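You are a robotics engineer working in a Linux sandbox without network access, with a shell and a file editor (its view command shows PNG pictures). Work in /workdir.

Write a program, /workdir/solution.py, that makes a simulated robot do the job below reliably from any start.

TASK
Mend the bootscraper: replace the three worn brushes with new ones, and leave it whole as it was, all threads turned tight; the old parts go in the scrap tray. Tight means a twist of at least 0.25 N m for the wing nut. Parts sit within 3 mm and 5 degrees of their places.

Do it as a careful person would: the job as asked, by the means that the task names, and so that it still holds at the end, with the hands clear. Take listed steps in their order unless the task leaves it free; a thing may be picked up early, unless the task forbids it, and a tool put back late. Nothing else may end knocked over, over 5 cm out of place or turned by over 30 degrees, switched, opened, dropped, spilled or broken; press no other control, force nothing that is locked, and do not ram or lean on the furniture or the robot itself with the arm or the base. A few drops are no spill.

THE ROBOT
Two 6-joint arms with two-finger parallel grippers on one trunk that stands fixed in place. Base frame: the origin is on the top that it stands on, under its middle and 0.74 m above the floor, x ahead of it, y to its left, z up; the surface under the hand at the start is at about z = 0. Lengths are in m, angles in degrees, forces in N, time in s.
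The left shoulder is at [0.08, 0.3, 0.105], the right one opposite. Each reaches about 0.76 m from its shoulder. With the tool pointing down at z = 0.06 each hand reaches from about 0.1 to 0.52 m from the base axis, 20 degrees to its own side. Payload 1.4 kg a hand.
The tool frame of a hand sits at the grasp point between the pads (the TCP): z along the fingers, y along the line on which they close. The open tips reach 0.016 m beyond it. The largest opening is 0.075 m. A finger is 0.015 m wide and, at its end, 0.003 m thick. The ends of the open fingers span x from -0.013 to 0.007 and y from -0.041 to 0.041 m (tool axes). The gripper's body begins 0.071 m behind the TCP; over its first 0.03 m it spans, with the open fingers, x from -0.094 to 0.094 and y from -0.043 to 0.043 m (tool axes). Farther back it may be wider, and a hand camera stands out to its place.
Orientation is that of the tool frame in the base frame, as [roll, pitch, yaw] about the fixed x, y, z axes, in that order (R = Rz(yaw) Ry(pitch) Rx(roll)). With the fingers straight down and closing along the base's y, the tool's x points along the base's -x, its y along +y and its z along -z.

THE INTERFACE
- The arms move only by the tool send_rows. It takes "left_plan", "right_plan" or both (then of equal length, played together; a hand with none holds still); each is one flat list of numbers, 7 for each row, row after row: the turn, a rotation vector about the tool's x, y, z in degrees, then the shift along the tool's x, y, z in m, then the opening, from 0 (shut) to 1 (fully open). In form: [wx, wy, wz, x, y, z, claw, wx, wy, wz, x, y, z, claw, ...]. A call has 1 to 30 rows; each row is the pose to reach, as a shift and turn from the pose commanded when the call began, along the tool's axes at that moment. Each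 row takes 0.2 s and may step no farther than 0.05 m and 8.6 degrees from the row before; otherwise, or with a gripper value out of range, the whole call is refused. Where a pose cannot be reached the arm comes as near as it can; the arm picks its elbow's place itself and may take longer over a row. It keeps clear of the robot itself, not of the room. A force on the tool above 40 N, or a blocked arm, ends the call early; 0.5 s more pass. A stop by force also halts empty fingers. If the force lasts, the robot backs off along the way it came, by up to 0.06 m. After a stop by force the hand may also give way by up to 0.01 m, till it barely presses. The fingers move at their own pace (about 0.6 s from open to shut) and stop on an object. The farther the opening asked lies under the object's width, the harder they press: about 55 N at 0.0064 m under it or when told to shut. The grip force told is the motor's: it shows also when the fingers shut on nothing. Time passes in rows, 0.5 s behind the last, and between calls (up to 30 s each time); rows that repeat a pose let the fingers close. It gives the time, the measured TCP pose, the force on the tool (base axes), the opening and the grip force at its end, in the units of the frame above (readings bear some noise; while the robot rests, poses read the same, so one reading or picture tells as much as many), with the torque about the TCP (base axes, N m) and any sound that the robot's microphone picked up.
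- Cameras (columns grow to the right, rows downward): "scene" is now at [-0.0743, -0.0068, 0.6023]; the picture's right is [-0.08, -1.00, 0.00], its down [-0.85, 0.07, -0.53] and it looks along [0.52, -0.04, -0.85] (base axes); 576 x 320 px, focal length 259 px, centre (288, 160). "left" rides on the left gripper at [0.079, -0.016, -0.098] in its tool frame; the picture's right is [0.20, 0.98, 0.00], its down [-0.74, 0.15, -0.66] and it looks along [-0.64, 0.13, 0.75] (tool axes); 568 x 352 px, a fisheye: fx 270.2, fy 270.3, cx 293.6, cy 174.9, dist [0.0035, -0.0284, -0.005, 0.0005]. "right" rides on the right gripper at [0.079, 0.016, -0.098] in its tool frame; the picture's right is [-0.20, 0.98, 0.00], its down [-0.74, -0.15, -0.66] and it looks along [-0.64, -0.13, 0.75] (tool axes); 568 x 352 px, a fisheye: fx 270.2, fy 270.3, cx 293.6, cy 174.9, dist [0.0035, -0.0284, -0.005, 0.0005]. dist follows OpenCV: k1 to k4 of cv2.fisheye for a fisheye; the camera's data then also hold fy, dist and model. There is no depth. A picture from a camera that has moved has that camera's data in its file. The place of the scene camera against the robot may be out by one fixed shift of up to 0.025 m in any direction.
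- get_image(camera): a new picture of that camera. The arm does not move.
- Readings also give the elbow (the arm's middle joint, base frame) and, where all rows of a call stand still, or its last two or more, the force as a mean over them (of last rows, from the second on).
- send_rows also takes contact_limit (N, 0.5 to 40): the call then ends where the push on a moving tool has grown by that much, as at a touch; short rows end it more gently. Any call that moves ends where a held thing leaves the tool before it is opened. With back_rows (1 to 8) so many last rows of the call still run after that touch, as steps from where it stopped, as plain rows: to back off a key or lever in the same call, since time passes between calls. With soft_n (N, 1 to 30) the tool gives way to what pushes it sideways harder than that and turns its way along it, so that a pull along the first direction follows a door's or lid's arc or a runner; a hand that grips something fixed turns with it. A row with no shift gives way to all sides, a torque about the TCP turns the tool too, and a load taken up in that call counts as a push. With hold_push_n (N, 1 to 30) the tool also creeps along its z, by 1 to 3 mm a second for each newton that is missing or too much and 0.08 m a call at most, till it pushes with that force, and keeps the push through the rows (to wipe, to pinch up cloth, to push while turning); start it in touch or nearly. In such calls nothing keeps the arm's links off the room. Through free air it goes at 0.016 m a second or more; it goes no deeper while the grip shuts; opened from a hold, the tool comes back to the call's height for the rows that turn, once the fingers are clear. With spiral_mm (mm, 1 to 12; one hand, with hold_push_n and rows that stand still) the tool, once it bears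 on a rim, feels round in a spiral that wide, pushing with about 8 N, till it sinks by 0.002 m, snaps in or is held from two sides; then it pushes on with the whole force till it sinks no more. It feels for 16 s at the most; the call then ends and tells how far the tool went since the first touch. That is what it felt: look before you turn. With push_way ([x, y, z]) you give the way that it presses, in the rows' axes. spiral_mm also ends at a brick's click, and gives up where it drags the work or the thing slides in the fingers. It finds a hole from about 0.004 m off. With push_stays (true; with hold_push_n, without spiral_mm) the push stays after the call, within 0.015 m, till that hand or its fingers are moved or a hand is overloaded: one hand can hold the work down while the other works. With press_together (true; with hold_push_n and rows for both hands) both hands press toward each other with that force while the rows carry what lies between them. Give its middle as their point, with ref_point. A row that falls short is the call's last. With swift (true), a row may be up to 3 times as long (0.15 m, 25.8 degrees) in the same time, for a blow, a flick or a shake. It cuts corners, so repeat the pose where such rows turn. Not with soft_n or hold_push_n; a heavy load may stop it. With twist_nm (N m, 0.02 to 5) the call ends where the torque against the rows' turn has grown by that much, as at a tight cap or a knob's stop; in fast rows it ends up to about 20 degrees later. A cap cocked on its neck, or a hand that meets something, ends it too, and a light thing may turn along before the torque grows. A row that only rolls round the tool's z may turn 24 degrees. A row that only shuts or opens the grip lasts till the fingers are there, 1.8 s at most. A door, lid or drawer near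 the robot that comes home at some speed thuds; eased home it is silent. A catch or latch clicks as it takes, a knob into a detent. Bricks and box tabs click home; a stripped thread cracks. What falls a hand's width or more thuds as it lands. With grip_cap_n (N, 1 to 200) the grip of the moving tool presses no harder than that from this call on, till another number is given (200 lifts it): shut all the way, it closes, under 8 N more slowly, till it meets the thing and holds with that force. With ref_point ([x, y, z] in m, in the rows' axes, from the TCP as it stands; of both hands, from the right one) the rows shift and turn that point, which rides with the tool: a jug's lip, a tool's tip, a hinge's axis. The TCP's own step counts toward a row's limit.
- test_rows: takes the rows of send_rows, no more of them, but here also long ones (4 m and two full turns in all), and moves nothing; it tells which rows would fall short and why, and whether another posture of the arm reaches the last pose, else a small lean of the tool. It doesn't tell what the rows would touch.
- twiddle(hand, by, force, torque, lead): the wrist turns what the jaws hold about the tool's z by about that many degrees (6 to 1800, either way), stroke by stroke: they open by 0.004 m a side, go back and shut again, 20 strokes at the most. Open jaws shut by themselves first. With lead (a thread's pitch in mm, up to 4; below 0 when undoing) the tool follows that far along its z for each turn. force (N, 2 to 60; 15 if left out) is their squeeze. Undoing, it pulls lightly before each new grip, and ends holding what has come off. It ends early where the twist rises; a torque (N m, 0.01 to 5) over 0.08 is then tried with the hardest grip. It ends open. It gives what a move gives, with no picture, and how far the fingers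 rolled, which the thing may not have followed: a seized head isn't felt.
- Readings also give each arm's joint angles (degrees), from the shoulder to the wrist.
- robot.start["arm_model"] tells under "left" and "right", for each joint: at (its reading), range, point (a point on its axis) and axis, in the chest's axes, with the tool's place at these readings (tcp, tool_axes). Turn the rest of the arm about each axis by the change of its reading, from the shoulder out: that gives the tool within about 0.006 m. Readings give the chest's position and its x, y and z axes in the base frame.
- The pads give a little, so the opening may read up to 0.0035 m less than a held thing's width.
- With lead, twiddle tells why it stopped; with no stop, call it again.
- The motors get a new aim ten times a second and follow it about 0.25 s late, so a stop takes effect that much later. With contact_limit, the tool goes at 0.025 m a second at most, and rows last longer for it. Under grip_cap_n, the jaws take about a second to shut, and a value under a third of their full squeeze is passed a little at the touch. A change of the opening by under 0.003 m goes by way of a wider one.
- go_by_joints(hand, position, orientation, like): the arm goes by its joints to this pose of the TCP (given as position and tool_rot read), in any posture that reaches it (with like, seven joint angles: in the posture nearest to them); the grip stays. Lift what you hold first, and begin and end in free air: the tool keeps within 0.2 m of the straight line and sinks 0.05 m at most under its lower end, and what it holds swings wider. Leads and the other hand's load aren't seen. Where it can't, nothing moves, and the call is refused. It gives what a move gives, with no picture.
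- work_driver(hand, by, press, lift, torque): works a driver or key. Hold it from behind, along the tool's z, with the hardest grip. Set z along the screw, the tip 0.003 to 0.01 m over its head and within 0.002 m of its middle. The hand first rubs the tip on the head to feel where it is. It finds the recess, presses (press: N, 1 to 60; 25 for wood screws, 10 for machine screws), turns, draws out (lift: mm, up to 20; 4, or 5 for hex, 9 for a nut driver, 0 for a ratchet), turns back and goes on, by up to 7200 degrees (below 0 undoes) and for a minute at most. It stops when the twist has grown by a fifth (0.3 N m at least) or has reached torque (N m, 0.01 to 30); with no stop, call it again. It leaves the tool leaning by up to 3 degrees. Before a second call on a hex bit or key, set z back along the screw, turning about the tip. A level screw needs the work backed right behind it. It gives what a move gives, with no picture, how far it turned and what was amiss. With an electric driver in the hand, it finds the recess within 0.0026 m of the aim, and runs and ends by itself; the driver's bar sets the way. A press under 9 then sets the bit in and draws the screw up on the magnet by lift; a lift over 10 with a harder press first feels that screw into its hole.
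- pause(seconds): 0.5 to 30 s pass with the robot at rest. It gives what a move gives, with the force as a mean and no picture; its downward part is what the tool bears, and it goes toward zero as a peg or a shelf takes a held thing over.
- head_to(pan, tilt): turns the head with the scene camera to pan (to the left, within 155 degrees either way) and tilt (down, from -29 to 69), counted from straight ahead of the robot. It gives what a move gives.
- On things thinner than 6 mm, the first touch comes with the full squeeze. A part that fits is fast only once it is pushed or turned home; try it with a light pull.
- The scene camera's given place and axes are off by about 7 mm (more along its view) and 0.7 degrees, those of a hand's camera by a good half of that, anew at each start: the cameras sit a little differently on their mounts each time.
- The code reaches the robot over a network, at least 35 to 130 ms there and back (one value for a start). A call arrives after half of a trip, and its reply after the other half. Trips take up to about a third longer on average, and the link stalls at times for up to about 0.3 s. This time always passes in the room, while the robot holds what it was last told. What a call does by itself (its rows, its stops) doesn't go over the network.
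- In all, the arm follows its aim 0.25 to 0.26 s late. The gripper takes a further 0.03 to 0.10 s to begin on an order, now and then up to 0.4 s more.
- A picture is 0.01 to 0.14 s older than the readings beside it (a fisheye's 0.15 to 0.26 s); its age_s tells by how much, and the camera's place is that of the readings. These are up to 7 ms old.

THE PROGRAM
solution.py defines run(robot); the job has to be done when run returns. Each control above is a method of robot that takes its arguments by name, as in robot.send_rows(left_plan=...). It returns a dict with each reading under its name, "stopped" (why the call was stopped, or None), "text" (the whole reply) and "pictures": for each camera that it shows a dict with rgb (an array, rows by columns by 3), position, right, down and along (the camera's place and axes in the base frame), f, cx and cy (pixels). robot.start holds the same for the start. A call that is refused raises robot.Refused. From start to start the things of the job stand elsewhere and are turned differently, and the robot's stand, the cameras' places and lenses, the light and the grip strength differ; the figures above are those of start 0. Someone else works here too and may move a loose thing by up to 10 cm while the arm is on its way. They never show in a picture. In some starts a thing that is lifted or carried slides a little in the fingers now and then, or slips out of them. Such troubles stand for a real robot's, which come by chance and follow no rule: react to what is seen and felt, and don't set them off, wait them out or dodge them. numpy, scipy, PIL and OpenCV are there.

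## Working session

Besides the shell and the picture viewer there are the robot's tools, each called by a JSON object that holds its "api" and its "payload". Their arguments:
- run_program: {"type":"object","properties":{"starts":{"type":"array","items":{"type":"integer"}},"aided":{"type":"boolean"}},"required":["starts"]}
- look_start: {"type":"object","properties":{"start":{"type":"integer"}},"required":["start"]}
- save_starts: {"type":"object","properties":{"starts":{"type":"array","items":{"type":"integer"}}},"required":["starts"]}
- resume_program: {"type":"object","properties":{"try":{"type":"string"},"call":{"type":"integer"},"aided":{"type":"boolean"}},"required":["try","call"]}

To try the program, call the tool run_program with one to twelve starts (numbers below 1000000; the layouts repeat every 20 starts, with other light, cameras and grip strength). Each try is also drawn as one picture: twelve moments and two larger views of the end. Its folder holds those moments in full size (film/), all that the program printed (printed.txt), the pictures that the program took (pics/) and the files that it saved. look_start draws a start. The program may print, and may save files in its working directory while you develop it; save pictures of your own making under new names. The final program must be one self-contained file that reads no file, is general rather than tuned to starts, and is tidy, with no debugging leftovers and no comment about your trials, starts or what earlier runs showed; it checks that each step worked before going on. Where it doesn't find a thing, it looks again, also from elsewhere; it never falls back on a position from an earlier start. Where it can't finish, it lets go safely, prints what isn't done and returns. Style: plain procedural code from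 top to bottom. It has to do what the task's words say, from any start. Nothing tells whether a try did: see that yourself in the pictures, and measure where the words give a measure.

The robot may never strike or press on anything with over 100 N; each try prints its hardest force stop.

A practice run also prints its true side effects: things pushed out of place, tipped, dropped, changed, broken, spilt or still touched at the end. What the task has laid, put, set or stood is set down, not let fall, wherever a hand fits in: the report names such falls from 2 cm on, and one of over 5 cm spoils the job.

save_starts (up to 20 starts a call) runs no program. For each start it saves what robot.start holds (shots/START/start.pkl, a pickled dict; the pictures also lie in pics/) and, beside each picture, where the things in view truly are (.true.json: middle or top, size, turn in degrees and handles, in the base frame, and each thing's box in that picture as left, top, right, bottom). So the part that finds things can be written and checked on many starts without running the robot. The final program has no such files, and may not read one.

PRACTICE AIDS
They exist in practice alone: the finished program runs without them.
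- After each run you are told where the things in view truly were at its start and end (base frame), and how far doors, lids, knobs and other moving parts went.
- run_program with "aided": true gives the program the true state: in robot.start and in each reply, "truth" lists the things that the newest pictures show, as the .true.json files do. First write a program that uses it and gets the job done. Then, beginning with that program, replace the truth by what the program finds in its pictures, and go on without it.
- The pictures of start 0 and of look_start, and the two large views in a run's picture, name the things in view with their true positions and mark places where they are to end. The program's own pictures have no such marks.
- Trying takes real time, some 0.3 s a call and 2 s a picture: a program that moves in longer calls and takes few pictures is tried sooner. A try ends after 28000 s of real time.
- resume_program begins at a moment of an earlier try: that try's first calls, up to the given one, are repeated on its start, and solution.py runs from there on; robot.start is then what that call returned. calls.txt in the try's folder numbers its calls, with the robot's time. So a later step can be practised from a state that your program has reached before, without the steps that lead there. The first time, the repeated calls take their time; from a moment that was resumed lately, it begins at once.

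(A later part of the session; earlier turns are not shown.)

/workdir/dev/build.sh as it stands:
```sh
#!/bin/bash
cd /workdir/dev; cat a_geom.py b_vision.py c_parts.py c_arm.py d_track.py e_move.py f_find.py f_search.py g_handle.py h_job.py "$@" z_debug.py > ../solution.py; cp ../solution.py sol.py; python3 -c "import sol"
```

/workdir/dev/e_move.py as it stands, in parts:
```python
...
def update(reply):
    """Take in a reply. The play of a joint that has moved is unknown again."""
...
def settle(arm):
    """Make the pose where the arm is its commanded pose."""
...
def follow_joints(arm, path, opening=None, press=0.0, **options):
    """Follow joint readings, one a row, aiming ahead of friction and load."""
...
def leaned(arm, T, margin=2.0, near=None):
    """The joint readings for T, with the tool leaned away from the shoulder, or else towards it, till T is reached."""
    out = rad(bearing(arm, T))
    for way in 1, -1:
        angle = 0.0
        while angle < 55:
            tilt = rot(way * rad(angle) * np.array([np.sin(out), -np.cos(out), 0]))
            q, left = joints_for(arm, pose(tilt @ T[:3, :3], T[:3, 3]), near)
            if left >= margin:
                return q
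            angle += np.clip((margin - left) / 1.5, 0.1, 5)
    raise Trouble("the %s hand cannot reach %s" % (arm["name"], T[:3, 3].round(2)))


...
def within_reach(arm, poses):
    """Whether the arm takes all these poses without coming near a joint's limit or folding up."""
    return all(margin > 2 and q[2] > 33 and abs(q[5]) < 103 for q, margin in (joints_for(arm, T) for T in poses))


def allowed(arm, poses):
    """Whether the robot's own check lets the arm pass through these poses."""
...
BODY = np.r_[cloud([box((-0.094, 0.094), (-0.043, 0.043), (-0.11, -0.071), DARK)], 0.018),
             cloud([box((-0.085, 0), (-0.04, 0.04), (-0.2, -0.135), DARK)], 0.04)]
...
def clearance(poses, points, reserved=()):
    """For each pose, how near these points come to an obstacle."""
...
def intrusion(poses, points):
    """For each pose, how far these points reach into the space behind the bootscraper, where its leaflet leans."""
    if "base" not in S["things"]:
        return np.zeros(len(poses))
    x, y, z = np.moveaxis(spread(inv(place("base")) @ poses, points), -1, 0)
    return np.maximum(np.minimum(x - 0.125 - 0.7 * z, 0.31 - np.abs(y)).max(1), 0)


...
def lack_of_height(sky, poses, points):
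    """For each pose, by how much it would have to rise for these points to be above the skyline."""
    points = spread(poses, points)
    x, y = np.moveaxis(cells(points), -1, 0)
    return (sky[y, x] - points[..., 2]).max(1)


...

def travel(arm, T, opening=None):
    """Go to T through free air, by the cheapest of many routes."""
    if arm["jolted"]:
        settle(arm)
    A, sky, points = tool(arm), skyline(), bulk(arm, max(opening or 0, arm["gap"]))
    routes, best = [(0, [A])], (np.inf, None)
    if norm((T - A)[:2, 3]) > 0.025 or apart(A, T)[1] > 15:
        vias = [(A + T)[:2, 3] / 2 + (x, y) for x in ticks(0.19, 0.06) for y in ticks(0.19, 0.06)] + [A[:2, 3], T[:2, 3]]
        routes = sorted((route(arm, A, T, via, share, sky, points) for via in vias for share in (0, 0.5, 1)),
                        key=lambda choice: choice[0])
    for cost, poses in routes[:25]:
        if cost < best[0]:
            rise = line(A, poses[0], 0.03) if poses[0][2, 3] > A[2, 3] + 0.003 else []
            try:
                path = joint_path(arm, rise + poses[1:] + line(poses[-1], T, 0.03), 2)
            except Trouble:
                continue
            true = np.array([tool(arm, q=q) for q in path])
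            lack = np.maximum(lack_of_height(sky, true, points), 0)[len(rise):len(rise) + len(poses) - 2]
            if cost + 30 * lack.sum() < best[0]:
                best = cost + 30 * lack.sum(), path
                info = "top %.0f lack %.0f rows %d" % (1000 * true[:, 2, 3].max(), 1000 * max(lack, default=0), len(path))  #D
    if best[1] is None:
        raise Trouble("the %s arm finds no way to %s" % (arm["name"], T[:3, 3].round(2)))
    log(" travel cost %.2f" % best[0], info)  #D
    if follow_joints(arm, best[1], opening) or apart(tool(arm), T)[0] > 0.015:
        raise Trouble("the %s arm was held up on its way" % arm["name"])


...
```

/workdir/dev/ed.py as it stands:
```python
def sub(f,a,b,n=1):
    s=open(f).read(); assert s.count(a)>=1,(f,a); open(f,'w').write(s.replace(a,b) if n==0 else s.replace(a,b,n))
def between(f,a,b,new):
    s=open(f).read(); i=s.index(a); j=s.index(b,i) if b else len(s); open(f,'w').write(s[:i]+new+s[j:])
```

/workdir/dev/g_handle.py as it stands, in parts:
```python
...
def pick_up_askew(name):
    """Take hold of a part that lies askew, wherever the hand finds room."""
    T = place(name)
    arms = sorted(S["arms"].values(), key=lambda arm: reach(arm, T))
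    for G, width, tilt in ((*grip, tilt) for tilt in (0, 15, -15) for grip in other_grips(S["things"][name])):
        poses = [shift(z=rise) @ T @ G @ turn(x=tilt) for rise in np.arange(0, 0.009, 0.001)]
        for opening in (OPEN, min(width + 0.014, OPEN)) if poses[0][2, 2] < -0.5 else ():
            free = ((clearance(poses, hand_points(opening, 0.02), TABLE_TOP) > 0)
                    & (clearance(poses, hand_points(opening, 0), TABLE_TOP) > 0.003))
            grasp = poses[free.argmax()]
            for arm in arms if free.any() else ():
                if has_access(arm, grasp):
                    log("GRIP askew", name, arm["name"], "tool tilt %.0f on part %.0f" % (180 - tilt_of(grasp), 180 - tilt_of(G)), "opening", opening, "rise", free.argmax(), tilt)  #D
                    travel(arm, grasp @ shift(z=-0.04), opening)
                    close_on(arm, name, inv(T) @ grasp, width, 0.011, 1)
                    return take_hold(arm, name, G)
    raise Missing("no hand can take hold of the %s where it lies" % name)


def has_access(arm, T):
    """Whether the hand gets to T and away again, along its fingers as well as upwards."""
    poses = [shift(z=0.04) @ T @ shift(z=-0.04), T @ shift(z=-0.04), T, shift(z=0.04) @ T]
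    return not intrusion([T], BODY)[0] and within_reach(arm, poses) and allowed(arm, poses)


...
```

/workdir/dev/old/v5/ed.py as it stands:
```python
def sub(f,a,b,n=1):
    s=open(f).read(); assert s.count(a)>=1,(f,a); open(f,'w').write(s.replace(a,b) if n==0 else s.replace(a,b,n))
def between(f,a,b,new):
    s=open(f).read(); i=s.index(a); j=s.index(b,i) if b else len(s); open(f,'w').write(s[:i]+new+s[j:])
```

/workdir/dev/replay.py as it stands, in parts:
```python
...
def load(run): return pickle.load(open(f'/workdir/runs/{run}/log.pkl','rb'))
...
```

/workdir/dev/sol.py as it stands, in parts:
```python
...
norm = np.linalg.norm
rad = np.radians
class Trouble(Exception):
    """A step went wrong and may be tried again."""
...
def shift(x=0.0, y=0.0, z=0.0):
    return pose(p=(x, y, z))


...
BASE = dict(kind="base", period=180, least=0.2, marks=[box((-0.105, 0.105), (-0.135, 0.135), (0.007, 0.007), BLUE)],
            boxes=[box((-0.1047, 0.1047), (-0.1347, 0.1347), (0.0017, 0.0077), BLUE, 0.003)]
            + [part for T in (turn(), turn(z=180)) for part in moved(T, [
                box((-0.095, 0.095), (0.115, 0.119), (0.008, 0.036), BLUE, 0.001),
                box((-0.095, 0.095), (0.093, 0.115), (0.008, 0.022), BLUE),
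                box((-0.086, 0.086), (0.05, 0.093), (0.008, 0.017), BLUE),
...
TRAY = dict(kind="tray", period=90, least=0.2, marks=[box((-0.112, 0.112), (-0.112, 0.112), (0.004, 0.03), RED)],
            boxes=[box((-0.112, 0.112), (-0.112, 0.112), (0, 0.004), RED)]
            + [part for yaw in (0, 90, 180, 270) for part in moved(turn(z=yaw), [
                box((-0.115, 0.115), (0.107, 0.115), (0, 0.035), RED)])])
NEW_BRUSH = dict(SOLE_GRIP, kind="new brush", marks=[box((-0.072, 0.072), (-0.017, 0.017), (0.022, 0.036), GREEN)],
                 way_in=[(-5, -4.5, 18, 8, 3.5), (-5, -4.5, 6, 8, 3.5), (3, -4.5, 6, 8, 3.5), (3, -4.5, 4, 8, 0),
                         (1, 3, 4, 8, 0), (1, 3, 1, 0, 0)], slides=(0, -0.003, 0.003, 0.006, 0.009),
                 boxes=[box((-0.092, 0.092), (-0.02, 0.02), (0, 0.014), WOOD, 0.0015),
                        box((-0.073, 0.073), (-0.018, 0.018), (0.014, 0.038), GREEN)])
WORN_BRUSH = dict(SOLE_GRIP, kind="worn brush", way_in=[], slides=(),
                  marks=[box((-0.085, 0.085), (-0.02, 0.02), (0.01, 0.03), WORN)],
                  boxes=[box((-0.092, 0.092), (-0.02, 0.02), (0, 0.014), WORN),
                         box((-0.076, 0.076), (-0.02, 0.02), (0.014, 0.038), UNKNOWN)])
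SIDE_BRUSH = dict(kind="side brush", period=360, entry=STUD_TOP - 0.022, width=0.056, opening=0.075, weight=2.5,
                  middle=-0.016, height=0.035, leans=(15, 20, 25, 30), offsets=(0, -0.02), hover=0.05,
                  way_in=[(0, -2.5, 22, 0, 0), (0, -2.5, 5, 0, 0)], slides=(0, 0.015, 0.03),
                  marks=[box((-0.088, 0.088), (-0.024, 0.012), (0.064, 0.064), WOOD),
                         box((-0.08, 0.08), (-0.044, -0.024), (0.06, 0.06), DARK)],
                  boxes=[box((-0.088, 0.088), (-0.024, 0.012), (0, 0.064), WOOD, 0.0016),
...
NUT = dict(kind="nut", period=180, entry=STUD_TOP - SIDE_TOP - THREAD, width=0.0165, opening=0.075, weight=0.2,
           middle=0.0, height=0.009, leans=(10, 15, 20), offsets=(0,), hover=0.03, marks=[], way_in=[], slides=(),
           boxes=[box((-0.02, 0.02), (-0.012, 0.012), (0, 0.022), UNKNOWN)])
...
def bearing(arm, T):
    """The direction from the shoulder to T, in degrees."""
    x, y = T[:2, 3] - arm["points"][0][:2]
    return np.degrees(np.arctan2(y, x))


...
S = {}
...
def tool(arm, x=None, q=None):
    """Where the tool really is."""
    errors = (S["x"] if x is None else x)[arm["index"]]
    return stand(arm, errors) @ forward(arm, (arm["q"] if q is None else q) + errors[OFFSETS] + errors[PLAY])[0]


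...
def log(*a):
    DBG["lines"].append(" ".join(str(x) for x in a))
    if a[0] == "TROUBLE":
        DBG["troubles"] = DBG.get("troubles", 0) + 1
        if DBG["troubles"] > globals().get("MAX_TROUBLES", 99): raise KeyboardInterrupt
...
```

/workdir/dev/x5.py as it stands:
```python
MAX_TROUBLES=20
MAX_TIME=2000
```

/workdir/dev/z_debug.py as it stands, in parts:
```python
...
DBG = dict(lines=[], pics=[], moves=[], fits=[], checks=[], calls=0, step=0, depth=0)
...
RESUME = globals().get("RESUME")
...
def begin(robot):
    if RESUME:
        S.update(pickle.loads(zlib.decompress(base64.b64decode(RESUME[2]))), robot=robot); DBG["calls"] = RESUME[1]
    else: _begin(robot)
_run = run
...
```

```bash
cd /workdir/dev; python3 - <<'E'
from ed import *
sub('e_move.py','''def travel(arm, T, opening=None):
    """Go to T through free air, by the cheapest of many routes."""
    if arm["jolted"]:
        settle(arm)
    A, sky''','''def way_to(arm, T, opening=None):
    """Joint readings along the cheapest of many routes through free air to T, or None."""
    A, sky''')
sub('e_move.py','''    if best[1] is None:
        raise Trouble("the %s arm finds no way to %s" % (arm["name"], T[:3, 3].round(2)))
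    log(" travel cost %.2f" % best[0], info)  #D
    if follow_joints(arm, best[1], opening) or''','''    if best[1]: log(" travel cost %.2f" % best[0], info)  #D
    return best[1]


def travel(arm, T, opening=None):
    if arm["jolted"]:
        settle(arm)
    path = way_to(arm, T, opening)
    if not path:
        raise Trouble("the %s arm finds no way to %s" % (arm["name"], T[:3, 3].round(2)))
    if follow_joints(arm, path, opening) or''')
sub('e_move.py','''    out = rad(bearing(arm, T))
    for way''','''    out = rad(bearing(arm, T @ shift(z=-0.18)))
    for way''')
sub('g_handle.py','''    return not intrusion([T], BODY)[0] and within_reach(arm, poses) and allowed(arm, poses)''','''    return not intrusion([T], BODY)[0] and within_reach(arm, poses) and allowed(arm, poses) and way_to(arm, poses[1])''')
E
./build.sh x5.py; (OMP_NUM_THREADS=1 python3 mock2.py 2 16 2 15 > /tmp/a.txt 2>&1 & OMP_NUM_THREADS=1 python3 mock2.py 1 16 4 5 > /tmp/b.txt 2>&1; wait); cat /tmp/a.txt /tmp/b.txt | cut -c1-200 | sed 's/tool tilt/tt/g; s/opening/o/'
```

```text
2  wing nut 122 r 0.29 [208. -56.] | right tt 42 on part 80 o 0.075 rise 7 0 roll 35 tt 46 [ 180. -500. 29.]  t 23 cpu 4 
2  wing nut 90 r 0.23 [288. 337.] | left tt 15 on part 75 o 0.054 rise 1 0 roll 30 tt 45 [183. 480. 25.]  t 16 cpu 3 
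2 ide brush 54 r 0.25 [91. 54.] | left tt 59 on part 30 o 0.075 rise 0 0 roll 0 tt 30 [253. 476. 63.]  t 18 cpu 3 
2 ide brush 90 r 0.25 [147. -67.] | right tt 0 on part 90 o 0.075 rise 0 0 roll 25 tt 65 [137. -78. 44.]  t 20 cpu 4 
2 ide brush -90 r 0.26 [175.  67.] | left tt 0 on part 90 o 0.075 rise 0 0 roll -35 tt 55 [259. 390. 67.]  t 17 cpu 5 
2 ide brush 180 r 0.30 [144. -12.] | right tt 0 on part 180 o 0.075 rise 0 0 roll -115 tt 65 [137. -78. 43.]  t 19 cpu 3 
2 w brush 1 90 r 0.12 [ 161. -235.] | right tt 0 on part 90 o 0.052 rise 0 0 roll 30 tt 60 [213. 79. 36.]  t 25 cpu 4 
2 w brush 1 180 r 0.23 [265. 186.] | left tt 0 on part 180 o 0.075 rise 0 0 roll -120 tt 60 [259. 361. 34.]  t 15 cpu 3 
2  wing nut 122 r 0.30 [130.  -7.] | right tt 42 on part 80 o 0.075 rise 7 0 roll 35 tt 46 [ 181. -500. 30.]  t 26 cpu 3 
2  wing nut 90 r 0.26 [204. -89.] | right tt 45 on part 45 o 0.075 rise 6 0 roll 0 tt 46 [ 171. -500. 26.]  t 23 cpu 3 
2 ide brush 54 r 0.10 [ 154. -329.] | FAIL no hand can take hold of the right side brush where it lies t 0 cpu 2 
2 ide brush 90 r 0.30 [181. -22.] | left tt 0 on part 90 o 0.075 rise 0 0 roll 35 tt 55 [153. -47. 46.]  t 27 cpu 6 
2 ide brush -90 r 0.27 [165. -48.] | right tt 0 on part 90 o 0.075 rise 0 0 roll -35 tt 55 [ 446. -490. 67.]  t 18 cpu 5 
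2 ide brush 180 r 0.19 [ 204. -178.] | right tt 0 on part 180 o 0.075 rise 0 0 roll -115 tt 65 [137. -78. 43.]  t 20 cpu 3 
2 w brush 1 90 r 0.23 [289. 303.] | left tt 0 on part 90 o 0.075 rise 0 0 roll 25 tt 65 [279. 391. 34.]  t 15 cpu 3 
2 w brush 1 180 r 0.17 [ 142. -152.] | right tt 0 on part 180 o 0.075 rise 0 0 roll -120 tt 60 [221. 107. 34.]  t 21 cpu 3 
start 2 t 317 cpu 57 leaf 91 elbow 256 lack [-0.0, -0.0, -0.0] close [] {} | an:10 []
15  wing nut 122 r 0.29 [248.  80.] | right tt 12 on part 110 o 0.054 rise 5 0 roll 65 tt 46 [ 109. -600. 25.]  t 25 cpu 4 
15  wing nut 90 r 0.19 [ 203. -178.] | left tt 15 on part 105 o 0.075 rise 5 0 roll 60 tt 45 [300. 232. 23.]  t 26 cpu 4 
15 ide brush 54 r 0.20 [161. 129.] | left tt 36 on part 90 o 0.075 rise 0 0 roll 20 tt 70 [338. 200. 42.]  t 16 cpu 3 
15 ide brush 90 r 0.23 [272. 222.] | left tt 0 on part 90 o 0.075 rise 0 0 roll 20 tt 70 [339. 401. 42.]  t 15 cpu 3 
15 ide brush -90 r 0.27 [312. 200.] | left tt 0 on part 90 o 0.075 rise 0 0 roll -20 tt 70 [359. 415. 59.]  t 16 cpu 3 
15 ide brush 180 r 0.21 [266. 239.] | left tt 0 on part 180 o 0.075 rise 0 0 roll 110 tt 70 [319. 419. 57.]  t 19 cpu 3 
15 w brush 1 90 r 0.34 [402. 269.] | left tt 0 on part 90 o 0.075 rise 0 0 roll 25 tt 65 [239. 228. 33.]  t 15 cpu 3 
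15 w brush 1 180 r 0.20 [263. 275.] | left tt 0 on part 180 o 0.075 rise 0 0 roll -120 tt 60 [319. 361. 34.]  t 15 cpu 3 
15  wing nut 122 r 0.32 [208.  15.] | right tt 42 on part 80 o 0.075 rise 7 0 roll 30 tt 51 [ 120. -600. 30.]  t 24 cpu 3 
15  wing nut 90 r 0.12 [ 176. -258.] | right tt 21 on part 90 o 0.036 rise 6 -15 roll 40 tt 52 [ 83. -536. 23.]  t 21 cpu 5 
15 ide brush 54 r 0.15 [ 129. -428.] | right tt 21 on part 90 o 0.075 rise 0 15 roll 20 tt 70 [ 160. -579. 42.]  t 19 cpu 4 
15 ide brush 90 r 0.13 [ 140. -197.] | right tt 0 on part 90 o 0.075 rise 0 0 roll 30 tt 60 [ 14. -539. 45.]  t 21 cpu 4 
15 ide brush -90 r 0.16 [ 220. -330.] | right tt 0 on part 90 o 0.052000000000000005 rise 0 0 roll -25 tt 65 [ 139. -539. 62.]  t 22 cpu 4 
15 ide brush 180 r 0.31 [364. 262.] | left tt 0 on part 180 o 0.075 rise 0 0 roll -115 tt 65 [359. 384. 43.]  t 16 cpu 4 
15 w brush 1 90 r 0.25 [314. 287.] | left tt 0 on part 90 o 0.075 rise 0 0 roll 25 tt 65 [239. 229. 34.]  t 14 cpu 3 
15 w brush 1 180 r 0.17 [221. 244.] | left tt 0 on part 180 o 0.075 rise 0 0 roll -120 tt 60 [319. 361. 34.]  t 16 cpu 3 
start 15 t 314 cpu 59 leaf 78 elbow 125 lack [-0.0, -0.0, -0.0] close [] {} | an:10 []
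4  wing nut 122 r 0.19 [ 126. -125.] | right tt 42 on part 80 o 0.075 rise 6 0 roll 35 tt 46 [161. -1. 26.]  t 29 cpu 5 
4  wing nut 90 r 0.16 [178. 198.] | right tt 45 on part 45 o 0.075 rise 6 0 roll 0 tt 46 [ 114. -120. 27.]  t 28 cpu 4 
4 ide brush 54 r 0.21 [251. 214.] | left tt 54 on part 0 o 0.075 rise 0 0 roll 0 tt 0 [130. 567. 64.]  t 23 cpu 4 
4 ide brush 90 r 0.23 [ 210. -124.] | right tt 0 on part 90 o 0.075 rise 0 0 roll 25 tt 65 [157. -58. 44.]  t 16 cpu 3 
4 ide brush -90 r 0.24 [ 183. -100.] | right tt 0 on part 90 o 0.075 rise 0 0 roll -25 tt 65 [174. -35. 62.]  t 19 cpu 3 
4 ide brush 180 r 0.15 [ 188. -231.] | right tt 0 on part 180 o 0.075 rise 0 0 roll 115 tt 65 [179. -3. 60.]  t 19 cpu 3 
4 w brush 1 90 r 0.25 [233. 123.] | left tt 0 on part 90 o 0.075 rise 0 0 roll 25 tt 65 [131. 539. 34.]  t 23 cpu 3 
4 w brush 1 180 r 0.21 [ 210. -148.] | right tt 0 on part 180 o 0.075 rise 0 0 roll -120 tt 60 [139. -80. 34.]  t 18 cpu 3 
4  wing nut 122 r 0.22 [141. -90.] | right tt 27 on part 95 o 0.075 rise 6 0 roll 50 tt 46 [158. 22. 26.]  t 23 cpu 3 
4  wing nut 90 r 0.44 [430. -52.] | right tt 15 on part 75 o 0.054 rise 2 0 roll 30 tt 45 [ 124. -120. 26.]  t 25 cpu 4 
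4 ide brush 54 r 0.18 [118. 126.] | right tt 55 on part 15 o 0.075 rise 0 0 roll 0 tt 15 [ 276. -416. 63.]  t 17 cpu 3 
4 ide brush 90 r 0.32 [325. 484.] | left tt 0 on part 90 o 0.075 rise 0 0 roll 30 tt 60 [154. -5. 45.]  t 23 cpu 5 
4 ide brush -90 r 0.26 [224. -97.] | right tt 0 on part 90 o 0.075 rise 0 0 roll -25 tt 65 [174. -35. 62.]  t 19 cpu 3 
4 ide brush 180 r 0.18 [ 204. -185.] | right tt 0 on part 180 o 0.075 rise 0 0 roll -115 tt 65 [157. -58. 43.]  t 20 cpu 3 
4 w brush 1 90 r 0.32 [352. 431.] | left tt 0 on part 90 o 0.075 rise 0 0 roll 25 tt 65 [165. 533. 33.]  t 14 cpu 2 
4 w brush 1 180 r 0.26 [108. -42.] | right tt 0 on part 180 o 0.054 rise 0 0 roll -120 tt 60 [221. 59. 34.]  t 28 cpu 6 
start 4 t 357 cpu 57 leaf 58 elbow 242 lack [-443.0, -0.0, -0.0] close [] {} | an:10 []
5  wing nut 122 r 0.11 [ 154. -235.] | right tt 17 on part 90 o 0.036 rise 7 15 roll 35 tt 55 [ 45. -520. 22.]  t 24 cpu 6 
5  wing nut 90 r 0.15 [ 210. -281.] | right tt 0 on part 90 o 0.036 rise 0 0 roll 55 tt 35 [ 115. -519. 19.]  t 16 cpu 4 
5 ide brush 54 r 0.30 [146.  14.] | left tt 39 on part 90 o 0.075 rise 0 0 roll 35 tt 56 [ 91. -75. 46.]  t 20 cpu 9 
5 ide brush 90 r 0.19 [  93. -109.] | right tt 0 on part 90 o 0.075 rise 0 0 roll 35 tt 55 [ 10. -520. 46.]  t 23 cpu 7 
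5 ide brush -90 r 0.27 [134. -40.] | left tt 15 on part 90 o 0.052000000000000005 rise 3 15 roll -65 tt 25 [360. 399. 70.]  t 24 cpu 9 
5 ide brush 180 r 0.20 [  90. -106.] | right tt 0 on part 180 o 0.075 rise 0 0 roll -115 tt 65 [ 144. -519. 43.]  t 20 cpu 4 
5 w brush 1 90 r 0.30 [214.  41.] | left tt 0 on part 90 o 0.052 rise 0 0 roll 40 tt 50 [120. 82. 39.]  t 18 cpu 4 
5 w brush 1 180 r 0.19 [187. 163.] | left tt 0 on part 180 o 0.075 rise 0 0 roll -120 tt 60 [319. 421. 34.]  t 17 cpu 3 
5  wing nut 122 r 0.23 [141. -81.] | right tt 8 on part 130 o 0.075 rise 4 0 roll 85 tt 45 [ 128. -540. 17.]  t 23 cpu 4 
5  wing nut 90 r 0.30 [ 336. -408.] | right tt 10 on part 80 o 0.054 rise 7 0 roll 35 tt 45 [ 119. -540. 28.]  t 16 cpu 3 
5 ide brush 54 r 0.14 [ 122. -172.] | left tt 55 on part 15 o 0.075 rise 5 0 roll 0 tt 15 [410. 404. 67.]  t 25 cpu 4 
5 ide brush 90 r 0.24 [147. -78.] | right tt 0 on part 90 o 0.075 rise 0 0 roll 35 tt 55 [ 10. -519. 46.]  t 22 cpu 4 
5 ide brush -90 r 0.21 [ 151. -108.] | right tt 0 on part 90 o 0.075 rise 0 0 roll -30 tt 60 [ 144. -519. 65.]  t 21 cpu 4 
5 ide brush 180 r 0.13 [ 148. -391.] | right tt 0 on part 180 o 0.075 rise 0 0 roll -115 tt 65 [ 143. -519. 43.]  t 17 cpu 3 
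5 w brush 1 90 r 0.16 [ 147. -169.] | right tt 0 on part 90 o 0.075 rise 0 0 roll 35 tt 55 [ 162. -555. 38.]  t 19 cpu 4 
5 w brush 1 180 r 0.18 [ 126. -137.] | right tt 0 on part 180 o 0.075 rise 0 0 roll -120 tt 60 [ 121. -519. 34.]  t 18 cpu 3 
start 5 t 336 cpu 76 leaf 33 elbow 108 lack [-15.0, -0.0, -0.0] close [] {} | an:10 []
```

```bash
cd /workdir/dev; python3 - <<'E'
from ed import *
sub('e_move.py','''            true = np.array([tool(arm, q=q) for q in path])
            lack = np.maximum(lack_of_height(sky, true, points), 0)[len(rise):len(rise) + len(poses) - 2]
            if cost + 30 * lack.sum() < best[0]:
''','''            true = np.array([tool(arm, q=q) for q in path])
            cruise = slice(len(rise), len(rise) + len(poses) - 2)
            lack = np.maximum(lack_of_height(sky, true, points), 0)[cruise]
            if cost + 30 * lack.sum() < best[0] and (lack.sum() < 0.02 or clearance(true, points)[cruise].min() > 0):
''')
E
cat > mkres.py <<'E'
"""mkres.py out.py 'python code for the job' run:checkid ... -> script that resumes from whichever state matches the robot"""
import sys,pickle,base64
states=[]
for a in sys.argv[3:]:
    run,k=a.split(':'); D=pickle.load(open(f'/workdir/runs/{run}/log.pkl','rb')); c=[c for c in D['checks'] if c[0]==int(k)][0]
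    states.append((c[0],c[1],base64.b64encode(c[2]).decode())); print(run,'step',c[0],'call',c[1],c[3])
job=sys.argv[2]
open(sys.argv[1],'w').write('''
MAX_TROUBLES=12
MAX_TIME=9999
STATES=%r
def pick_state(robot):
    def d(s):
        A=pickle.loads(zlib.decompress(base64.b64decode(s[2])))["arms"]
        return sum(norm(A[n]["read"][:3,3]-robot.start[n+"_position"]) for n in A)
    return min(STATES,key=d)
def freshen():
    for n,t in S["things"].items():
        for k,K in dict(nut=NUT,worn=WORN_BRUSH,new=NEW_BRUSH,side=SIDE_BRUSH,base=BASE,tray=TRAY).items():
            if k in n: t.update(K)
        t.setdefault("askew",False)
'''%(states,)+(('''STEPS=()
def run(robot):
    begin(robot)
    try:
        %s
    except (Trouble,Missing) as e: log("NOT DONE",e)
'''%job) if job else ''))
E
python3 - <<'E'
from ed import *
sub('z_debug.py','''    if RESUME:
        S.update(pickle.loads(zlib.decompress(base64.b64decode(RESUME[2]))), robot=robot); DBG["calls"] = RESUME[1]
''','''    global RESUME
    if "STATES" in globals(): RESUME = pick_state(robot)
    if RESUME:
        S.update(pickle.loads(zlib.decompress(base64.b64decode(RESUME[2]))), robot=robot); DBG["calls"] = RESUME[1]; freshen()
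''')
E
python3 mkres.py x9.py 'bring("right wing nut")' 012_start40:103 012_start40:104 012_start40:105 012_start40:106; ./build.sh x9.py
```

```text
012_start40 step 103 call 107 dropped
012_start40 step 104 call 132 dropped
012_start40 step 105 call 157 dropped
012_start40 step 106 call 182 dropped
```

{"api": "resume_program", "payload": {"try": "012_start40", "call": 132, "aided": true}}

```text
start 40: the program ran to its end; ended at 990 s after 545 calls; force stops 1, the hardest at 40 N; side effects: none; picture: runs/013_start40/film.png
truly, at the start (base frame, m): green sole brush middle [0.144, 0.125, 0.019], turned -178.0 degrees; green sole brush middle [0.315, 0.211, 0.019], turned -88.0 degrees; green sole brush middle [0.505, 0.229, 0.019], turned 151.0 degrees; black side brush middle [0.385, -0.022, 0.054], turned 90.0 degrees; black side brush middle [0.385, -0.193, 0.054], turned -90.0 degrees; wing nut middle [0.385, -0.006, 0.097], turned -90.0 degrees; wing nut middle [0.385, -0.209, 0.097], turned -90.0 degrees; worn brush middle [0.323, -0.108, 0.027], turned -90.0 degrees; worn brush middle [0.385, -0.108, 0.027], turned -90.0 degrees; worn brush middle [0.447, -0.108, 0.027], turned -90.0 degrees; scrap top [0.395, -0.408, 0.004], turned -90.0 degrees; scrap tray middle [0.395, -0.408, 0.018], turned -90.0 degrees; bootscraper base middle [0.385, -0.108, 0.05], turned -90.0 degrees; leaflet middle [0.639, -0.107, 0.133], turned -90.0 degrees
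truly, at the end (base frame, m): green sole brush middle [0.144, 0.125, 0.019], turned -178.0 degrees; green sole brush middle [0.315, 0.211, 0.019], turned -88.0 degrees; green sole brush middle [0.505, 0.229, 0.019], turned 151.0 degrees; black side brush middle [0.385, -0.022, 0.054], turned 90.0 degrees; black side brush middle [0.385, -0.193, 0.054], turned -90.0 degrees; wing nut middle [0.385, -0.006, 0.097], turned -90.0 degrees; wing nut middle [0.152, -0.486, 0.008], turned -34.0 degrees; worn brush middle [0.323, -0.108, 0.027], turned -90.0 degrees; worn brush middle [0.385, -0.108, 0.027], turned -90.0 degrees; worn brush middle [0.447, -0.108, 0.027], turned -90.0 degrees; scrap top [0.395, -0.406, 0.004], turned -90.0 degrees; scrap tray middle [0.395, -0.406, 0.018], turned -90.0 degrees; table tennis ball middle [0.115, -0.888, 0.028], turned 90.0 degrees; table tennis ball middle [0.115, -0.958, 0.028], turned 90.0 degrees; ball rest middle [0.115, -0.958, 0.006], turned -90.0 degrees; kit caddy middle [0.28, -0.942, 0.023], turned -90.0 degrees
Trying again: the fingers did not close on the right wing nut
Trying again: the fingers did not close on the right wing nut
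Trying again: the fingers did not get down beside the right wing nut
Trying again: the fingers did not get down beside the right wing nut
Trying again: the fingers did not get down beside the right wing nut
Trying again: the fingers did not get down beside the right wing nut
Trying again: the right wing nut slipped out of the fingers
Trying again: the fingers did not close on the right wing nut
```

```bash
cd /workdir/runs/013_start40; grep -E "INSPECT|hunch|FOUND|GRIP|STAND|TROUBLE|TRUE|NOT|PHOTO" log.txt | sed 's/base \[.*//' | awk '/PHOTO/{printf "#%s ",$2; next}{print}' | cut -c1-190 | head -120
```

```text
#0 #1 #2   INSPECT right wing nut [ 221. -205.   11.] 3 rating 0.01 [ 320. -220.   47.] yaw 77 tilt 18
#3   hunch 0.24 [ 221. -432.   11.]
#4 #5 #6   INSPECT right wing nut [ 221. -432.   11.] 3 rating 0.70 [ 218. -426.    6.] yaw 115 tilt 112
  FOUND right wing nut rating 0.70 host None askew True tilt 112
      TRUE right wing nut [ 219. -430.    8.] -63.0 122 est-true [-0.7  4.  -2.1] -2.3 
GRIP askew right wing nut right tool tilt 42 on part 70 opening 0.075 rise 8 0
      TRUE right wing nut [ 219. -430.    8.] -63.0 122 est-true [-0.7  4.  -2.1] -2.3 
TROUBLE the fingers did not close on the right wing nut
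#7 #8 #9   INSPECT right wing nut [ 218. -426.   11.] 3 rating 0.63 [ 218. -425.    6.] yaw -66 tilt 113
  FOUND right wing nut rating 0.63 host None askew True tilt 113
      TRUE right wing nut [ 219. -430.    8.] -63.0 122 est-true [-1.   4.7 -2. ] -2.7 
GRIP askew right wing nut right tool tilt 11 on part 105 opening 0.054 rise 8 0
      TRUE right wing nut [ 219. -430.    8.] -63.0 122 est-true [-1.   4.7 -2. ] -2.7 
TROUBLE the fingers did not close on the right wing nut
#10 #11 #12   INSPECT right wing nut [ 218. -425.   11.] 3 rating 0.46 [ 229. -429.    8.] yaw -42 tilt 81
  FOUND right wing nut rating 0.46 host None askew True tilt 81
      TRUE right wing nut [ 230. -435.    8.] -40.0 90 est-true [-0.7  5.7  0.1] -1.6 
GRIP askew right wing nut right tool tilt 21 on part 90 opening 0.075 rise 8 0
      TRUE right wing nut [ 230. -435.    8.] -40.0 90 est-true [-0.7  5.7  0.1] -1.6 
TROUBLE the fingers did not get down beside the right wing nut
#13 #14 #15   INSPECT right wing nut [ 229. -429.   11.] 3 rating 0.45 [ 230. -430.    7.] yaw -34 tilt 90
  FOUND right wing nut rating 0.45 host None askew True tilt 90
      TRUE right wing nut [ 230. -435.    8.] -40.0 90 est-true [ 0.   5.3 -0.9] 5.8 
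GRIP askew right wing nut right tool tilt 17 on part 90 opening 0.075 rise 3 0
      TRUE right wing nut [ 230. -435.    8.] -40.0 90 est-true [ 0.   5.3 -0.9] 5.8 
TROUBLE the fingers did not get down beside the right wing nut
#16 #17 #18   INSPECT right wing nut [ 230. -430.   11.] 3 rating 0.44 [ 230. -430.    6.] yaw -36 tilt 91
  FOUND right wing nut rating 0.44 host None askew True tilt 91
      TRUE right wing nut [ 230. -435.    8.] -40.0 90 est-true [ 0.2  5.  -1.8] 3.6 
GRIP askew right wing nut right tool tilt 19 on part 90 opening 0.075 rise 4 0
      TRUE right wing nut [ 230. -435.    8.] -40.0 90 est-true [ 0.2  5.  -1.8] 3.6 
TROUBLE the fingers did not get down beside the right wing nut
#19 #20 #21   INSPECT right wing nut [ 230. -430.   11.] 3 rating 0.49 [ 230. -430.    6.] yaw -43 tilt 88
  FOUND right wing nut rating 0.49 host None askew True tilt 88
      TRUE right wing nut [ 230. -435.    8.] -40.0 90 est-true [-0.4  5.2 -1.6] -2.8 
GRIP askew right wing nut right tool tilt 21 on part 90 opening 0.075 rise 5 0
      TRUE right wing nut [ 230. -435.    8.] -40.0 90 est-true [-0.4  5.2 -1.6] -2.8 
TROUBLE the fingers did not get down beside the right wing nut
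#22 #23 #24   INSPECT right wing nut [ 230. -430.   11.] 3 rating 0.45 [ 230. -430.    6.] yaw -43 tilt 89
#25   hunch 0.05 [ 481. -681.   11.]
  hunch 0.05 [ 481. -681.   11.]
#26   hunch 0.21 [ 288. -430.   11.]
#27 #28 #29   INSPECT right wing nut [ 288. -430.   11.] 3 rating 0.74 [ 230. -430.    7.] yaw -44 tilt 89
#30 #31 #32   INSPECT right wing nut [ 230. -430.    7.] 3 rating 0.47 [ 230. -429.    6.] yaw -39 tilt 89
  hunch 0.19 [ 288. -371.   11.]
#33   hunch 0.03 [ 402. -268.   11.]
  hunch 0.03 [ 402. -268.   11.]
#34   hunch 0.10 [ 286. -375.   11.]
#35 #36 #37   INSPECT right wing nut [ 286. -375.   11.] 3 rating 0.40 [ 229. -430.    8.] yaw 135 tilt 85
#38 #39 #40   INSPECT right wing nut [ 229. -430.    8.] 3 rating 0.46 [ 231. -429.    6.] yaw -35 tilt 90
  hunch 0.01 [ 396. -250.   11.]
#41   hunch 0.17 [ 338. -686.   11.]
#42   INSPECT right wing nut [ 338. -686.   11.] 1 rating 0.00 [ 426. -593.   11.] yaw -111 tilt 56
  hunch 0.10 [ -16. -674.   11.]
#43   hunch 0.10 [ 109. -677.   11.]
#44 #45   INSPECT right wing nut [ 109. -677.   11.] 2 rating 0.01 [  48. -687.   11.] yaw -50 tilt 11
  hunch 0.05 [ -25. -670.   11.]
#46   hunch 0.01 [ 442. -261.   11.]
  hunch 0.01 [ 442. -261.   11.]
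#47   hunch 0.04 [341.  -3.  97.]
  hunch 0.04 [341.  -3.  97.]
#48   hunch 0.04 [316.   3.  97.]
  hunch 0.04 [316.   3.  97.]
#49   hunch 0.02 [ 275. -166.   11.]
  hunch 0.02 [ 275. -166.   11.]
#50   hunch 0.08 [ 429. -410.   15.]
#51 #52 #53   INSPECT right wing nut [ 429. -410.   15.] 3 rating 0.02 [ 541. -507.   69.] yaw -103 tilt 161
  hunch 0.03 [ 373. -206.   97.]
#54   hunch 0.07 [ 197. -468.   11.]
#55 #56 #57   INSPECT right wing nut [ 197. -468.   11.] 3 rating 0.46 [ 230. -429.    7.] yaw -39 tilt 85
#58 #59 #60   INSPECT right wing nut [ 230. -429.    7.] 3 rating 0.48 [ 229. -429.    7.] yaw -46 tilt 88
  hunch 0.00 [-40. -50.  16.]
#61   hunch 0.00 [ -40. -721.   16.]
  hunch 0.00 [ -40. -721.   16.]
#62   hunch 0.00 [ -40. -721.   16.]
  hunch 0.00 [ -40. -721.   16.]
  FOUND right wing nut rating 0.48 host None askew True tilt 88
      TRUE right wing nut [ 230. -435.    8.] -40.0 90 est-true [-1.5  5.9 -0.8] -5.5 
GRIP askew right wing nut right tool tilt 8 on part 90 opening 0.075 rise 2 0
      TRUE right wing nut [ 230. -435.    8.] -40.0 90 est-true [-1.5  5.9 -0.8] -5.5 
STAND UP right wing nut roll 65 tool tilt 29 [  73. -533.   19.]
      TRUE right wing nut [  68. -543.   15.] -100.0 67 est-true [ 2.8  6.6 -3.9] 10.1
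#63 #64 #65   INSPECT right wing nut [  71. -536.   11.] 3 rating 0.60 [  53. -534.    6.] yaw -106 tilt 91
  FOUND right wing nut rating 0.60 host None askew True tilt 91
      TRUE right wing nut [  53. -543.    8.] -106.0 90 est-true [-0.1  9.3 -1.9] 0.4
GRIP askew right wing nut right tool tilt 17 on part 90 opening 0.075 rise 5 0
      TRUE right wing nut [  53. -543.    8.] -106.0 90 est-true [-0.1  9.3 -1.9] 0.4
STAND UP right wing nut roll 45 tool tilt 45 [  79. -536.   21.]
TROUBLE the right wing nut slipped out of the fingers
#66 #67 #68   INSPECT right wing nut [  63. -537.   11.] 3 rating 0.61 [  15. -523.    8.] yaw 124 tilt 83
#69 #70 #71   INSPECT right wing nut [  15. -523.    8.] 3 rating 0.62 [  15. -524.    5.] yaw 129 tilt 89
  FOUND right wing nut rating 0.62 host None askew True tilt 89
      TRUE right wing nut [  15. -534.    8.] -50.0 90 est-true [ 0.1 10.  -2.9] -0.7
GRIP askew right wing nut right tool tilt 14 on part 90 opening 0.075 rise 6 0
      TRUE right wing nut [  15. -534.    8.] -50.0 90 est-true [ 0.1 10.  -2.9] -0.7
STAND UP right wing nut roll -40 tool tilt 50 [ 139. -536.   21.]
      TRUE right wing nut [ 134. -552.   14.] -55.0 45 est-true [ 0.8  8.9 -4.6] 9.7
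#72 #73 #74   INSPECT right wing nut [ 135. -543.   11.] 3 rating 0.58 [ 110. -559.    6.] yaw 140 tilt 89
#75 #76 #77   INSPECT right wing nut [ 110. -559.    6.] 3 rating 0.61 [ 110. -559.    5.] yaw 140 tilt 89
  FOUND right wing nut rating 0.61 host None askew True tilt 89
      TRUE right wing nut [ 112. -566.    8.] -37.0 90 est-true [-1.8  6.6 -2.6] -3.0
GRIP askew right wing nut right tool tilt 14 on part 90 opening 0.075 rise 5 0
      TRUE right wing nut [ 112. -566.    8.] -37.0 90 est-true [-1.8  6.6 -2.6] -3.0
STAND UP right wing nut roll -40 tool tilt 50 [ 138. -516.   21.]
      TRUE right wing nut [ 134. -532.   15.] -55.0 45 est-true [ 0.4  8.8 -5.2] 9.8
#78 #79 #80   INSPECT right wing nut [ 134. -523.   11.] 3 rating 0.44 [ 108. -537.    6.] yaw 94 tilt 122
#81 #82 #83   INSPECT right wing nut [ 108. -537.    6.] 3 rating 0.51 [ 108. -537.    6.] yaw 94 tilt 123
  FOUND right wing nut rating 0.51 host None askew True tilt 123
      TRUE right wing nut [ 110. -546.    8.] -84.0 122 est-true [-2.1  8.6 -1.9] -1.6
GRIP askew right wing nut right tool tilt 23 on part 100 opening 0.054 rise 8 0
      TRUE right wing nut [ 110. -546.    8.] -84.0 122 est-true [-2.1  8.6 -1.9] -1.6
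STAND UP right wing nut roll -55 tool tilt 45 [ 119. -541.   25.]
      TRUE right wing nut [ 115. -549.   13.] -58.0 53 est-true [-2.3  9.4 -3.5] 13.5
#84 #85 #86   INSPECT right wing nut [ 113. -540.   11.] 3 rating 0.56 [ 105. -549.    6.] yaw 106 tilt 91
  FOUND right wing nut rating 0.56 host None askew True tilt 91
      TRUE right wing nut [ 107. -557.    8.] -75.0 90 est-true [-1.7  8.  -1.9] 0.9
GRIP askew right wing nut right tool tilt 3 on part 90 opening 0.075 rise 2 0
      TRUE right wing nut [ 107. -557.    8.] -75.0 90 est-true [-1.7  8.  -1.9] 0.9
STAND UP right wing nut roll -60 tool tilt 33 [  74. -535.   19.]
      TRUE right wing nut [  68. -545.   15.] -92.0 61 est-true [ 2.4  7.6 -4.1] 1.9
```

```bash
cd /workdir/runs/013_start40; grep -n -A9 "GRIP askew" log.txt | grep -v -E "TRUE|travel cost|TEST" | cut -c1-210 | head -40; echo; grep -A12 "STAND UP" log.txt | grep -v -E "travel cost|TEST" | cut -c1-210 | sed -n '12,48p'; ls film | head -20
```

```text
47:GRIP askew right wing nut right tool tilt 42 on part 70 opening 0.075 rise 8 0
49-t251 c160 r [ 182.7 -441.    45.7] yaw -156.6 z [33.4 17.8] lag [ 0.2 -0.1 -0.4  0.   0.4 -0.4] F [-0.8 -2.5  1.3] Mz 0.07 gap 74.6 0.0   
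51-t252 c161 r [ 199.9 -432.2   22.1] yaw -157.0 z [33.1 17.4] lag [-2.2 -1.1 -1.8  3.4  1.7 -2.6] F [0.  0.9 0.6] Mz 0.0 gap 74.5 0.1  stopped in row 3 (right hand): the force on the tool passed its limit at 4
52-    off [-8.7 -1.5  3.1] [-0.2  1.   0.4]
53-t253 c162 r [ 199.9 -432.4   22.2] yaw -157.0 z [33.1 17.4] lag [-0.1 -0.  -0.  -0.2  0.3 -0. ] F [ 0.3 -0.9  1.3] Mz 0.0 gap 0.0 34.8   
54-TROUBLE the fingers did not close on the right wing nut
55-t254 c163 r [ 199.9 -432.3   22.2] yaw -157.0 z [33.1 17.4] lag [-0.1 -0.1  0.  -0.2  0.3 -0. ] F [-0.6 -1.1 -0.4] Mz 0.0 gap 51.6 0.0   
56-t256 c164 r [ 200.2 -433.2   81.6] yaw -156.9 z [33.1 17.4] lag [-0.4  0.8  0.5 -0.9  0.7 -0.4] F [-0.4 -0.4 -1.6] Mz 0.02 gap 51.6 0.1   
--
81:GRIP askew right wing nut right tool tilt 11 on part 105 opening 0.054 rise 8 0
83-t280 c179 r [ 203.3 -424.8   58.7] yaw -154.5 z [10.  -2.3] lag [ 0.2 -0.5 -0.5  0.7  0.3 -0.1] F [0.6 0.7 0.6] Mz 0.05 gap 53.6 0.1   
85-t281 c180 r [ 210.6 -423.4   17.6] yaw -154.7 z [ 9.8 -1.4] lag [-0.3 -0.2 -0.5  0.7  0.3 -0.4] F [-2.7  0.1  4.7] Mz 0.05 gap 53.6 0.0   
86-    off [-1.8  3.6 -3. ] [0.9 0.6 0.1]
87-t282 c181 r [ 212.9 -424.1   18.6] yaw -154.7 z [10.6 -1.6] lag [-0.3 -0.3 -0.4  0.3 -0.3 -0.3] F [-0.6 -0.9  2.9] Mz -0.01 gap 9.4 55.0   
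88-TROUBLE the fingers did not close on the right wing nut
89-t283 c182 r [ 213.9 -426.8   18.5] yaw -154.7 z [10.7 -2.1] lag [-0.3 -0.2 -0.5 -0.4 -0.1 -0.3] F [ 0.1 -0.7  2.5] Mz 0.03 gap 52.1 0.0   
90-t285 c183 r [ 213.3 -427.2   79.1] yaw -154.8 z [10.6 -2.2] lag [-0.5  0.6  0.4 -0.1 -0.1 -0.5] F [-0.3 -0.5 -2.3] Mz 0.02 gap 52.1 0.1   
--
115:GRIP askew right wing nut right tool tilt 21 on part 90 opening 0.075 rise 8 0
117-t306 c198 r [ 243.5 -432.9   60.2] yaw -41.5 z [-20.    4.9] lag [ 0.1 -0.6 -0.2 -0.1 -0.  -0.1] F [-1.6  1.2  1. ] Mz 0.03 gap 75.0 0.1   
119-t307 c199 r [ 239.  -432.6   41.1] yaw -41.3 z [-17.7   4.3] lag [ 0.2 -2.7 -3.4  3.2 -1.4 -0.1] F [ 5.1 -3.1 17.2] Mz -0.14 gap 74.7 0.1   
120-    off [ 7.5 -3.2 17. ] [-0.3 -2.4 -0.1]
121-TROUBLE the fingers did not get down beside the right wing nut
122-t308 c200 r [ 239.1 -432.5   41.1] yaw -41.3 z [-17.7   4.4] lag [ 0.2 -2.6 -3.4  3.3 -1.4 -0.1] F [ 4.7 -4.  18.9] Mz -0.18 gap 74.7 0.1   
123-t309 c201 r [ 240.  -432.8   99.5] yaw -41.4 z [-17.8   4.3] lag [-0.3  0.8  0.4 -0.8 -0.1 -0.2] F [-0.3 -0.2 -1.5] Mz -0.01 gap 75.0 0.0   
124-    off [ 0.9 -0.2 -0.5] [-0.1  0.1 -0.1]
--
148:GRIP askew right wing nut right tool tilt 17 on part 90 opening 0.075 rise 3 0
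150-t328 c216 r [ 239.8 -437.7   55.8] yaw -33.8 z [-13.9   9.7] lag [ 0.4 -0.7 -0.3 -0.   0.2 -0. ] F [ 0.5 -0.2  1.7] Mz 0.04 gap 75.0 0.2   
152-t329 c217 r [ 236.  -433.8   30.7] yaw -34.4 z [-12.3   9.8] lag [ 0.  -1.9 -2.9  2.9 -0.3 -0.6] F [ 3.7 -6.3 14. ] Mz -0.2 gap 74.7 0.2   
153-    off [ 4.8 -3.2 12.4] [-0.1 -1.4 -0.4]
154-TROUBLE the fingers did not get down beside the right wing nut
155-t330 c218 r [ 235.8 -433.8   30.7] yaw -34.4 z [-12.3   9.8] lag [ 0.  -1.9 -2.8  2.9 -0.3 -0.6] F [ 2.7 -4.2 13.9] Mz -0.13 gap 74.7 0.1   
156-t331 c219 r [ 236.  -433.    90.9] yaw -34.5 z [-12.3   9.8] lag [-0.3  0.4  0.7 -0.8  0.1 -0.2] F [-3.   0.7 -2.6] Mz 0.04 gap 75.0 0.1   
157-    off [0.2 0.8 0.2] [-0.1 -0.1 -0.1]
--
181:GRIP askew right wing nut right tool tilt 19 on part 90 opening 0.075 rise 4 0
183-t352 c234 r [ 239.7 -440.    56. ] yaw -36.2 z [-14.5  11.6] lag [ 0.  -0.8 -0.3  0.   0.1 -0.1] F [ 0.7 -0.4  2.5] Mz -0.02 gap 75.0 0.0   
185-t353 c235 r [ 236.  -436.1   32.6] yaw -36.5 z [-13.6  10.8] lag [-0.6 -1.9 -3.2  3.3 -0.  -0.5] F [ 3.1 -7.4 16.3] Mz -0.23 gap 74.7 0.1   
186-    off [ 4.4 -5.1 14.2] [-0.8 -1.  -0.1]

STAND UP right wing nut roll 45 tool tilt 45 [  79. -536.   21.]
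t645 c452 r [  68.4 -532.3   48.1] yaw -94.9 z [-26.2  -2.8] lag [ -9.  -15.6  10.2 -14.9 -12.9 -11.3] F [ 0.7 -2.6 -1.5] Mz -0.05 gap 0.0 42.4  stopped in row 8 (right hand): the held thing left the tool; the 
TROUBLE the right wing nut slipped out of the fingers
t648 c454 r [  68.1 -531.6   48.2] yaw -95.0 z [-26.3  -2.6] lag [-0.1 -0.   0.  -0.1 -0.1  0.1] F [-0.3  1.  -0.3] Mz 0.01 gap 51.6 0.1   
t649 c455 r [  68.2 -529.9   99.9] yaw -95.2 z [-26.3  -2.6] lag [-0.3  0.2  1.  -0.7  0.2 -0.1] F [ 0.6 -0.1 -2.2] Mz -0.01 gap 51.6 0.0   
    off [ 0.1  1.8 -0.1] [-0.1 -0.  -0.2]
t652 c458 r [  71.  -528.9   60.5] yaw -138.5 z [-3.7 -3.2] lag [ 0.3 -0.7 -0.6  0.6  0.5 -0.3] F [1.5 1.  1.1] Mz 0.06 gap 74.6 0.1   
PHOTO 66 right
  see base
   fit 0.00 surprise 0.0 [-0.  0.  0.] [ 0. -0. -0.]
--
STAND UP right wing nut roll -40 tool tilt 50 [ 139. -536.   21.]
t691 c486 r [ 138.7 -536.5   50.3] yaw -45.6 z [-31.5 -30.4] lag [-0.5 -0.7  0.8 -1.1 -1.  -0.6] F [-1.8  1.3 -0.2] Mz 0.06 gap 14.0 55.0   
t692 c487 r [ 138.6 -534.6   16.8] yaw -46.0 z [-31.7 -30. ] lag [-0.2 -0.4 -0.5  0.4  0.2 -0.2] F [ 0.1 -0.8  2.3] Mz 0.02 gap 14.0 54.8   
    off [-0.2  1.8 -4.3] [ 0.3 -0.2 -0.3]
      TRUE right wing nut [ 134. -552.   14.] -55.0 45 est-true [ 0.8  8.9 -4.6] 9.7
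t693 c488 r [ 138.5 -534.5   16.8] yaw -46.0 z [-31.7 -30. ] lag [-0.2 -0.4 -0.4  0.3  0.2 -0.2] F [0.2 0.6 1.7] Mz -0.03 gap 14.0 55.1   
    off [-0.1  0.1 -0. ] [-0. -0. -0.]
t694 c489 r [ 136.6 -536.6   20.6] yaw -45.8 z [-32.4 -30.7] lag [-0.2 -0.4 -0.5  0.5  1.6 -0.5] F [-0.3 -0.4  2. ] Mz 0.0 gap 25.7 0.1   
t696 c490 r [ 160.3 -515.    86.9] yaw -45.5 z [-31.5 -30.7] lag [-0.3  0.3  1.  -1.1  0.5 -0.6] F [-0.2 -0.9 -2. ] Mz 0.02 gap 26.0 0.1   
    off [-0.6  0.2  0. ] [-0.2 -0.   0.2]
--
STAND UP right wing nut roll -40 tool tilt 50 [ 138. -516.   21.]
t739 c520 r [ 137.9 -516.3   50.7] yaw -45.4 z [-31.3 -30.4] lag [-0.5 -0.9  0.8 -1.1 -1.1 -1.1] F [-2.7  0.5 -1.1] Mz 0.02 gap 14.6 55.1   
t740 c521 r [ 137.5 -514.6   16.9] yaw -45.8 z [-31.4 -30.3] lag [-0.4 -0.8 -0.1 -0.   0.2 -0.5] F [ 0.2 -0.8  2.4] Mz 0.0 gap 14.4 55.1   
    off [-0.6  1.8 -3.9] [ 0.1 -0.5 -0.2]
      TRUE right wing nut [ 134. -532.   15.] -55.0 45 est-true [ 0.4  8.8 -5.2] 9.8
t741 c522 r [ 137.7 -514.6   16.8] yaw -45.8 z [-31.4 -30.3] lag [-0.4 -0.5 -0.1  0.   0.1 -0.4] F [-0.2 -1.3  2.1] Mz 0.04 gap 14.4 55.4   
    off [ 0.2 -0.  -0.1] [0. 0. 0.]
t742 c523 r [ 135.6 -516.4   20.6] yaw -45.6 z [-32.1 -31. ] lag [-0.3 -0.6 -0.2  0.4  1.7 -0.4] F [-0.9 -0.9  2.5] Mz 0.03 gap 26.3 0.0   
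t745 c524 r [ 159.9 -494.7   86.7] yaw -45.5 z [-31.7 -30.7] lag [-0.2  0.5  0.8 -0.7  0.6 -0.2] F [ 0.4 -0.7 -1.2] Mz 0.03 gap 26.4 0.0   
    off [-0.3  0.4  0.2] [-0.2  0.2  0.1]
--
STAND UP right wing nut roll -55 tool tilt 45 [ 119. -541.   25.]
t793 c554 r [ 118.7 -540.5   55.1] yaw -134.8 z [-28.7 -28.9] lag [-0.2  0.4 -0.3  0.6 -0.5  0.3] F [ 1.3 -1.8  0.9] Mz 0.01 gap 36.8 54.6   
t794 c555 r [ 117.9 -534.9   21.6] yaw -133.0 z [-28.9 -27.8] lag [ 0.7 -0.7 -0.7  1.4  0.7  0.5] F [0.2 0.2 5.4] Mz 0.09 gap 36.7 55.2   
    off [-0.8  6.4 -3.5] [1.7 0.5 0.5]
00_0s.png
01_39s.png
02_76s.png
03_126s.png
04_178s.png
05_240s.png
06_335s.png
07_447s.png
08_586s.png
09_724s.png
10_850s.png
11_990s.png
```

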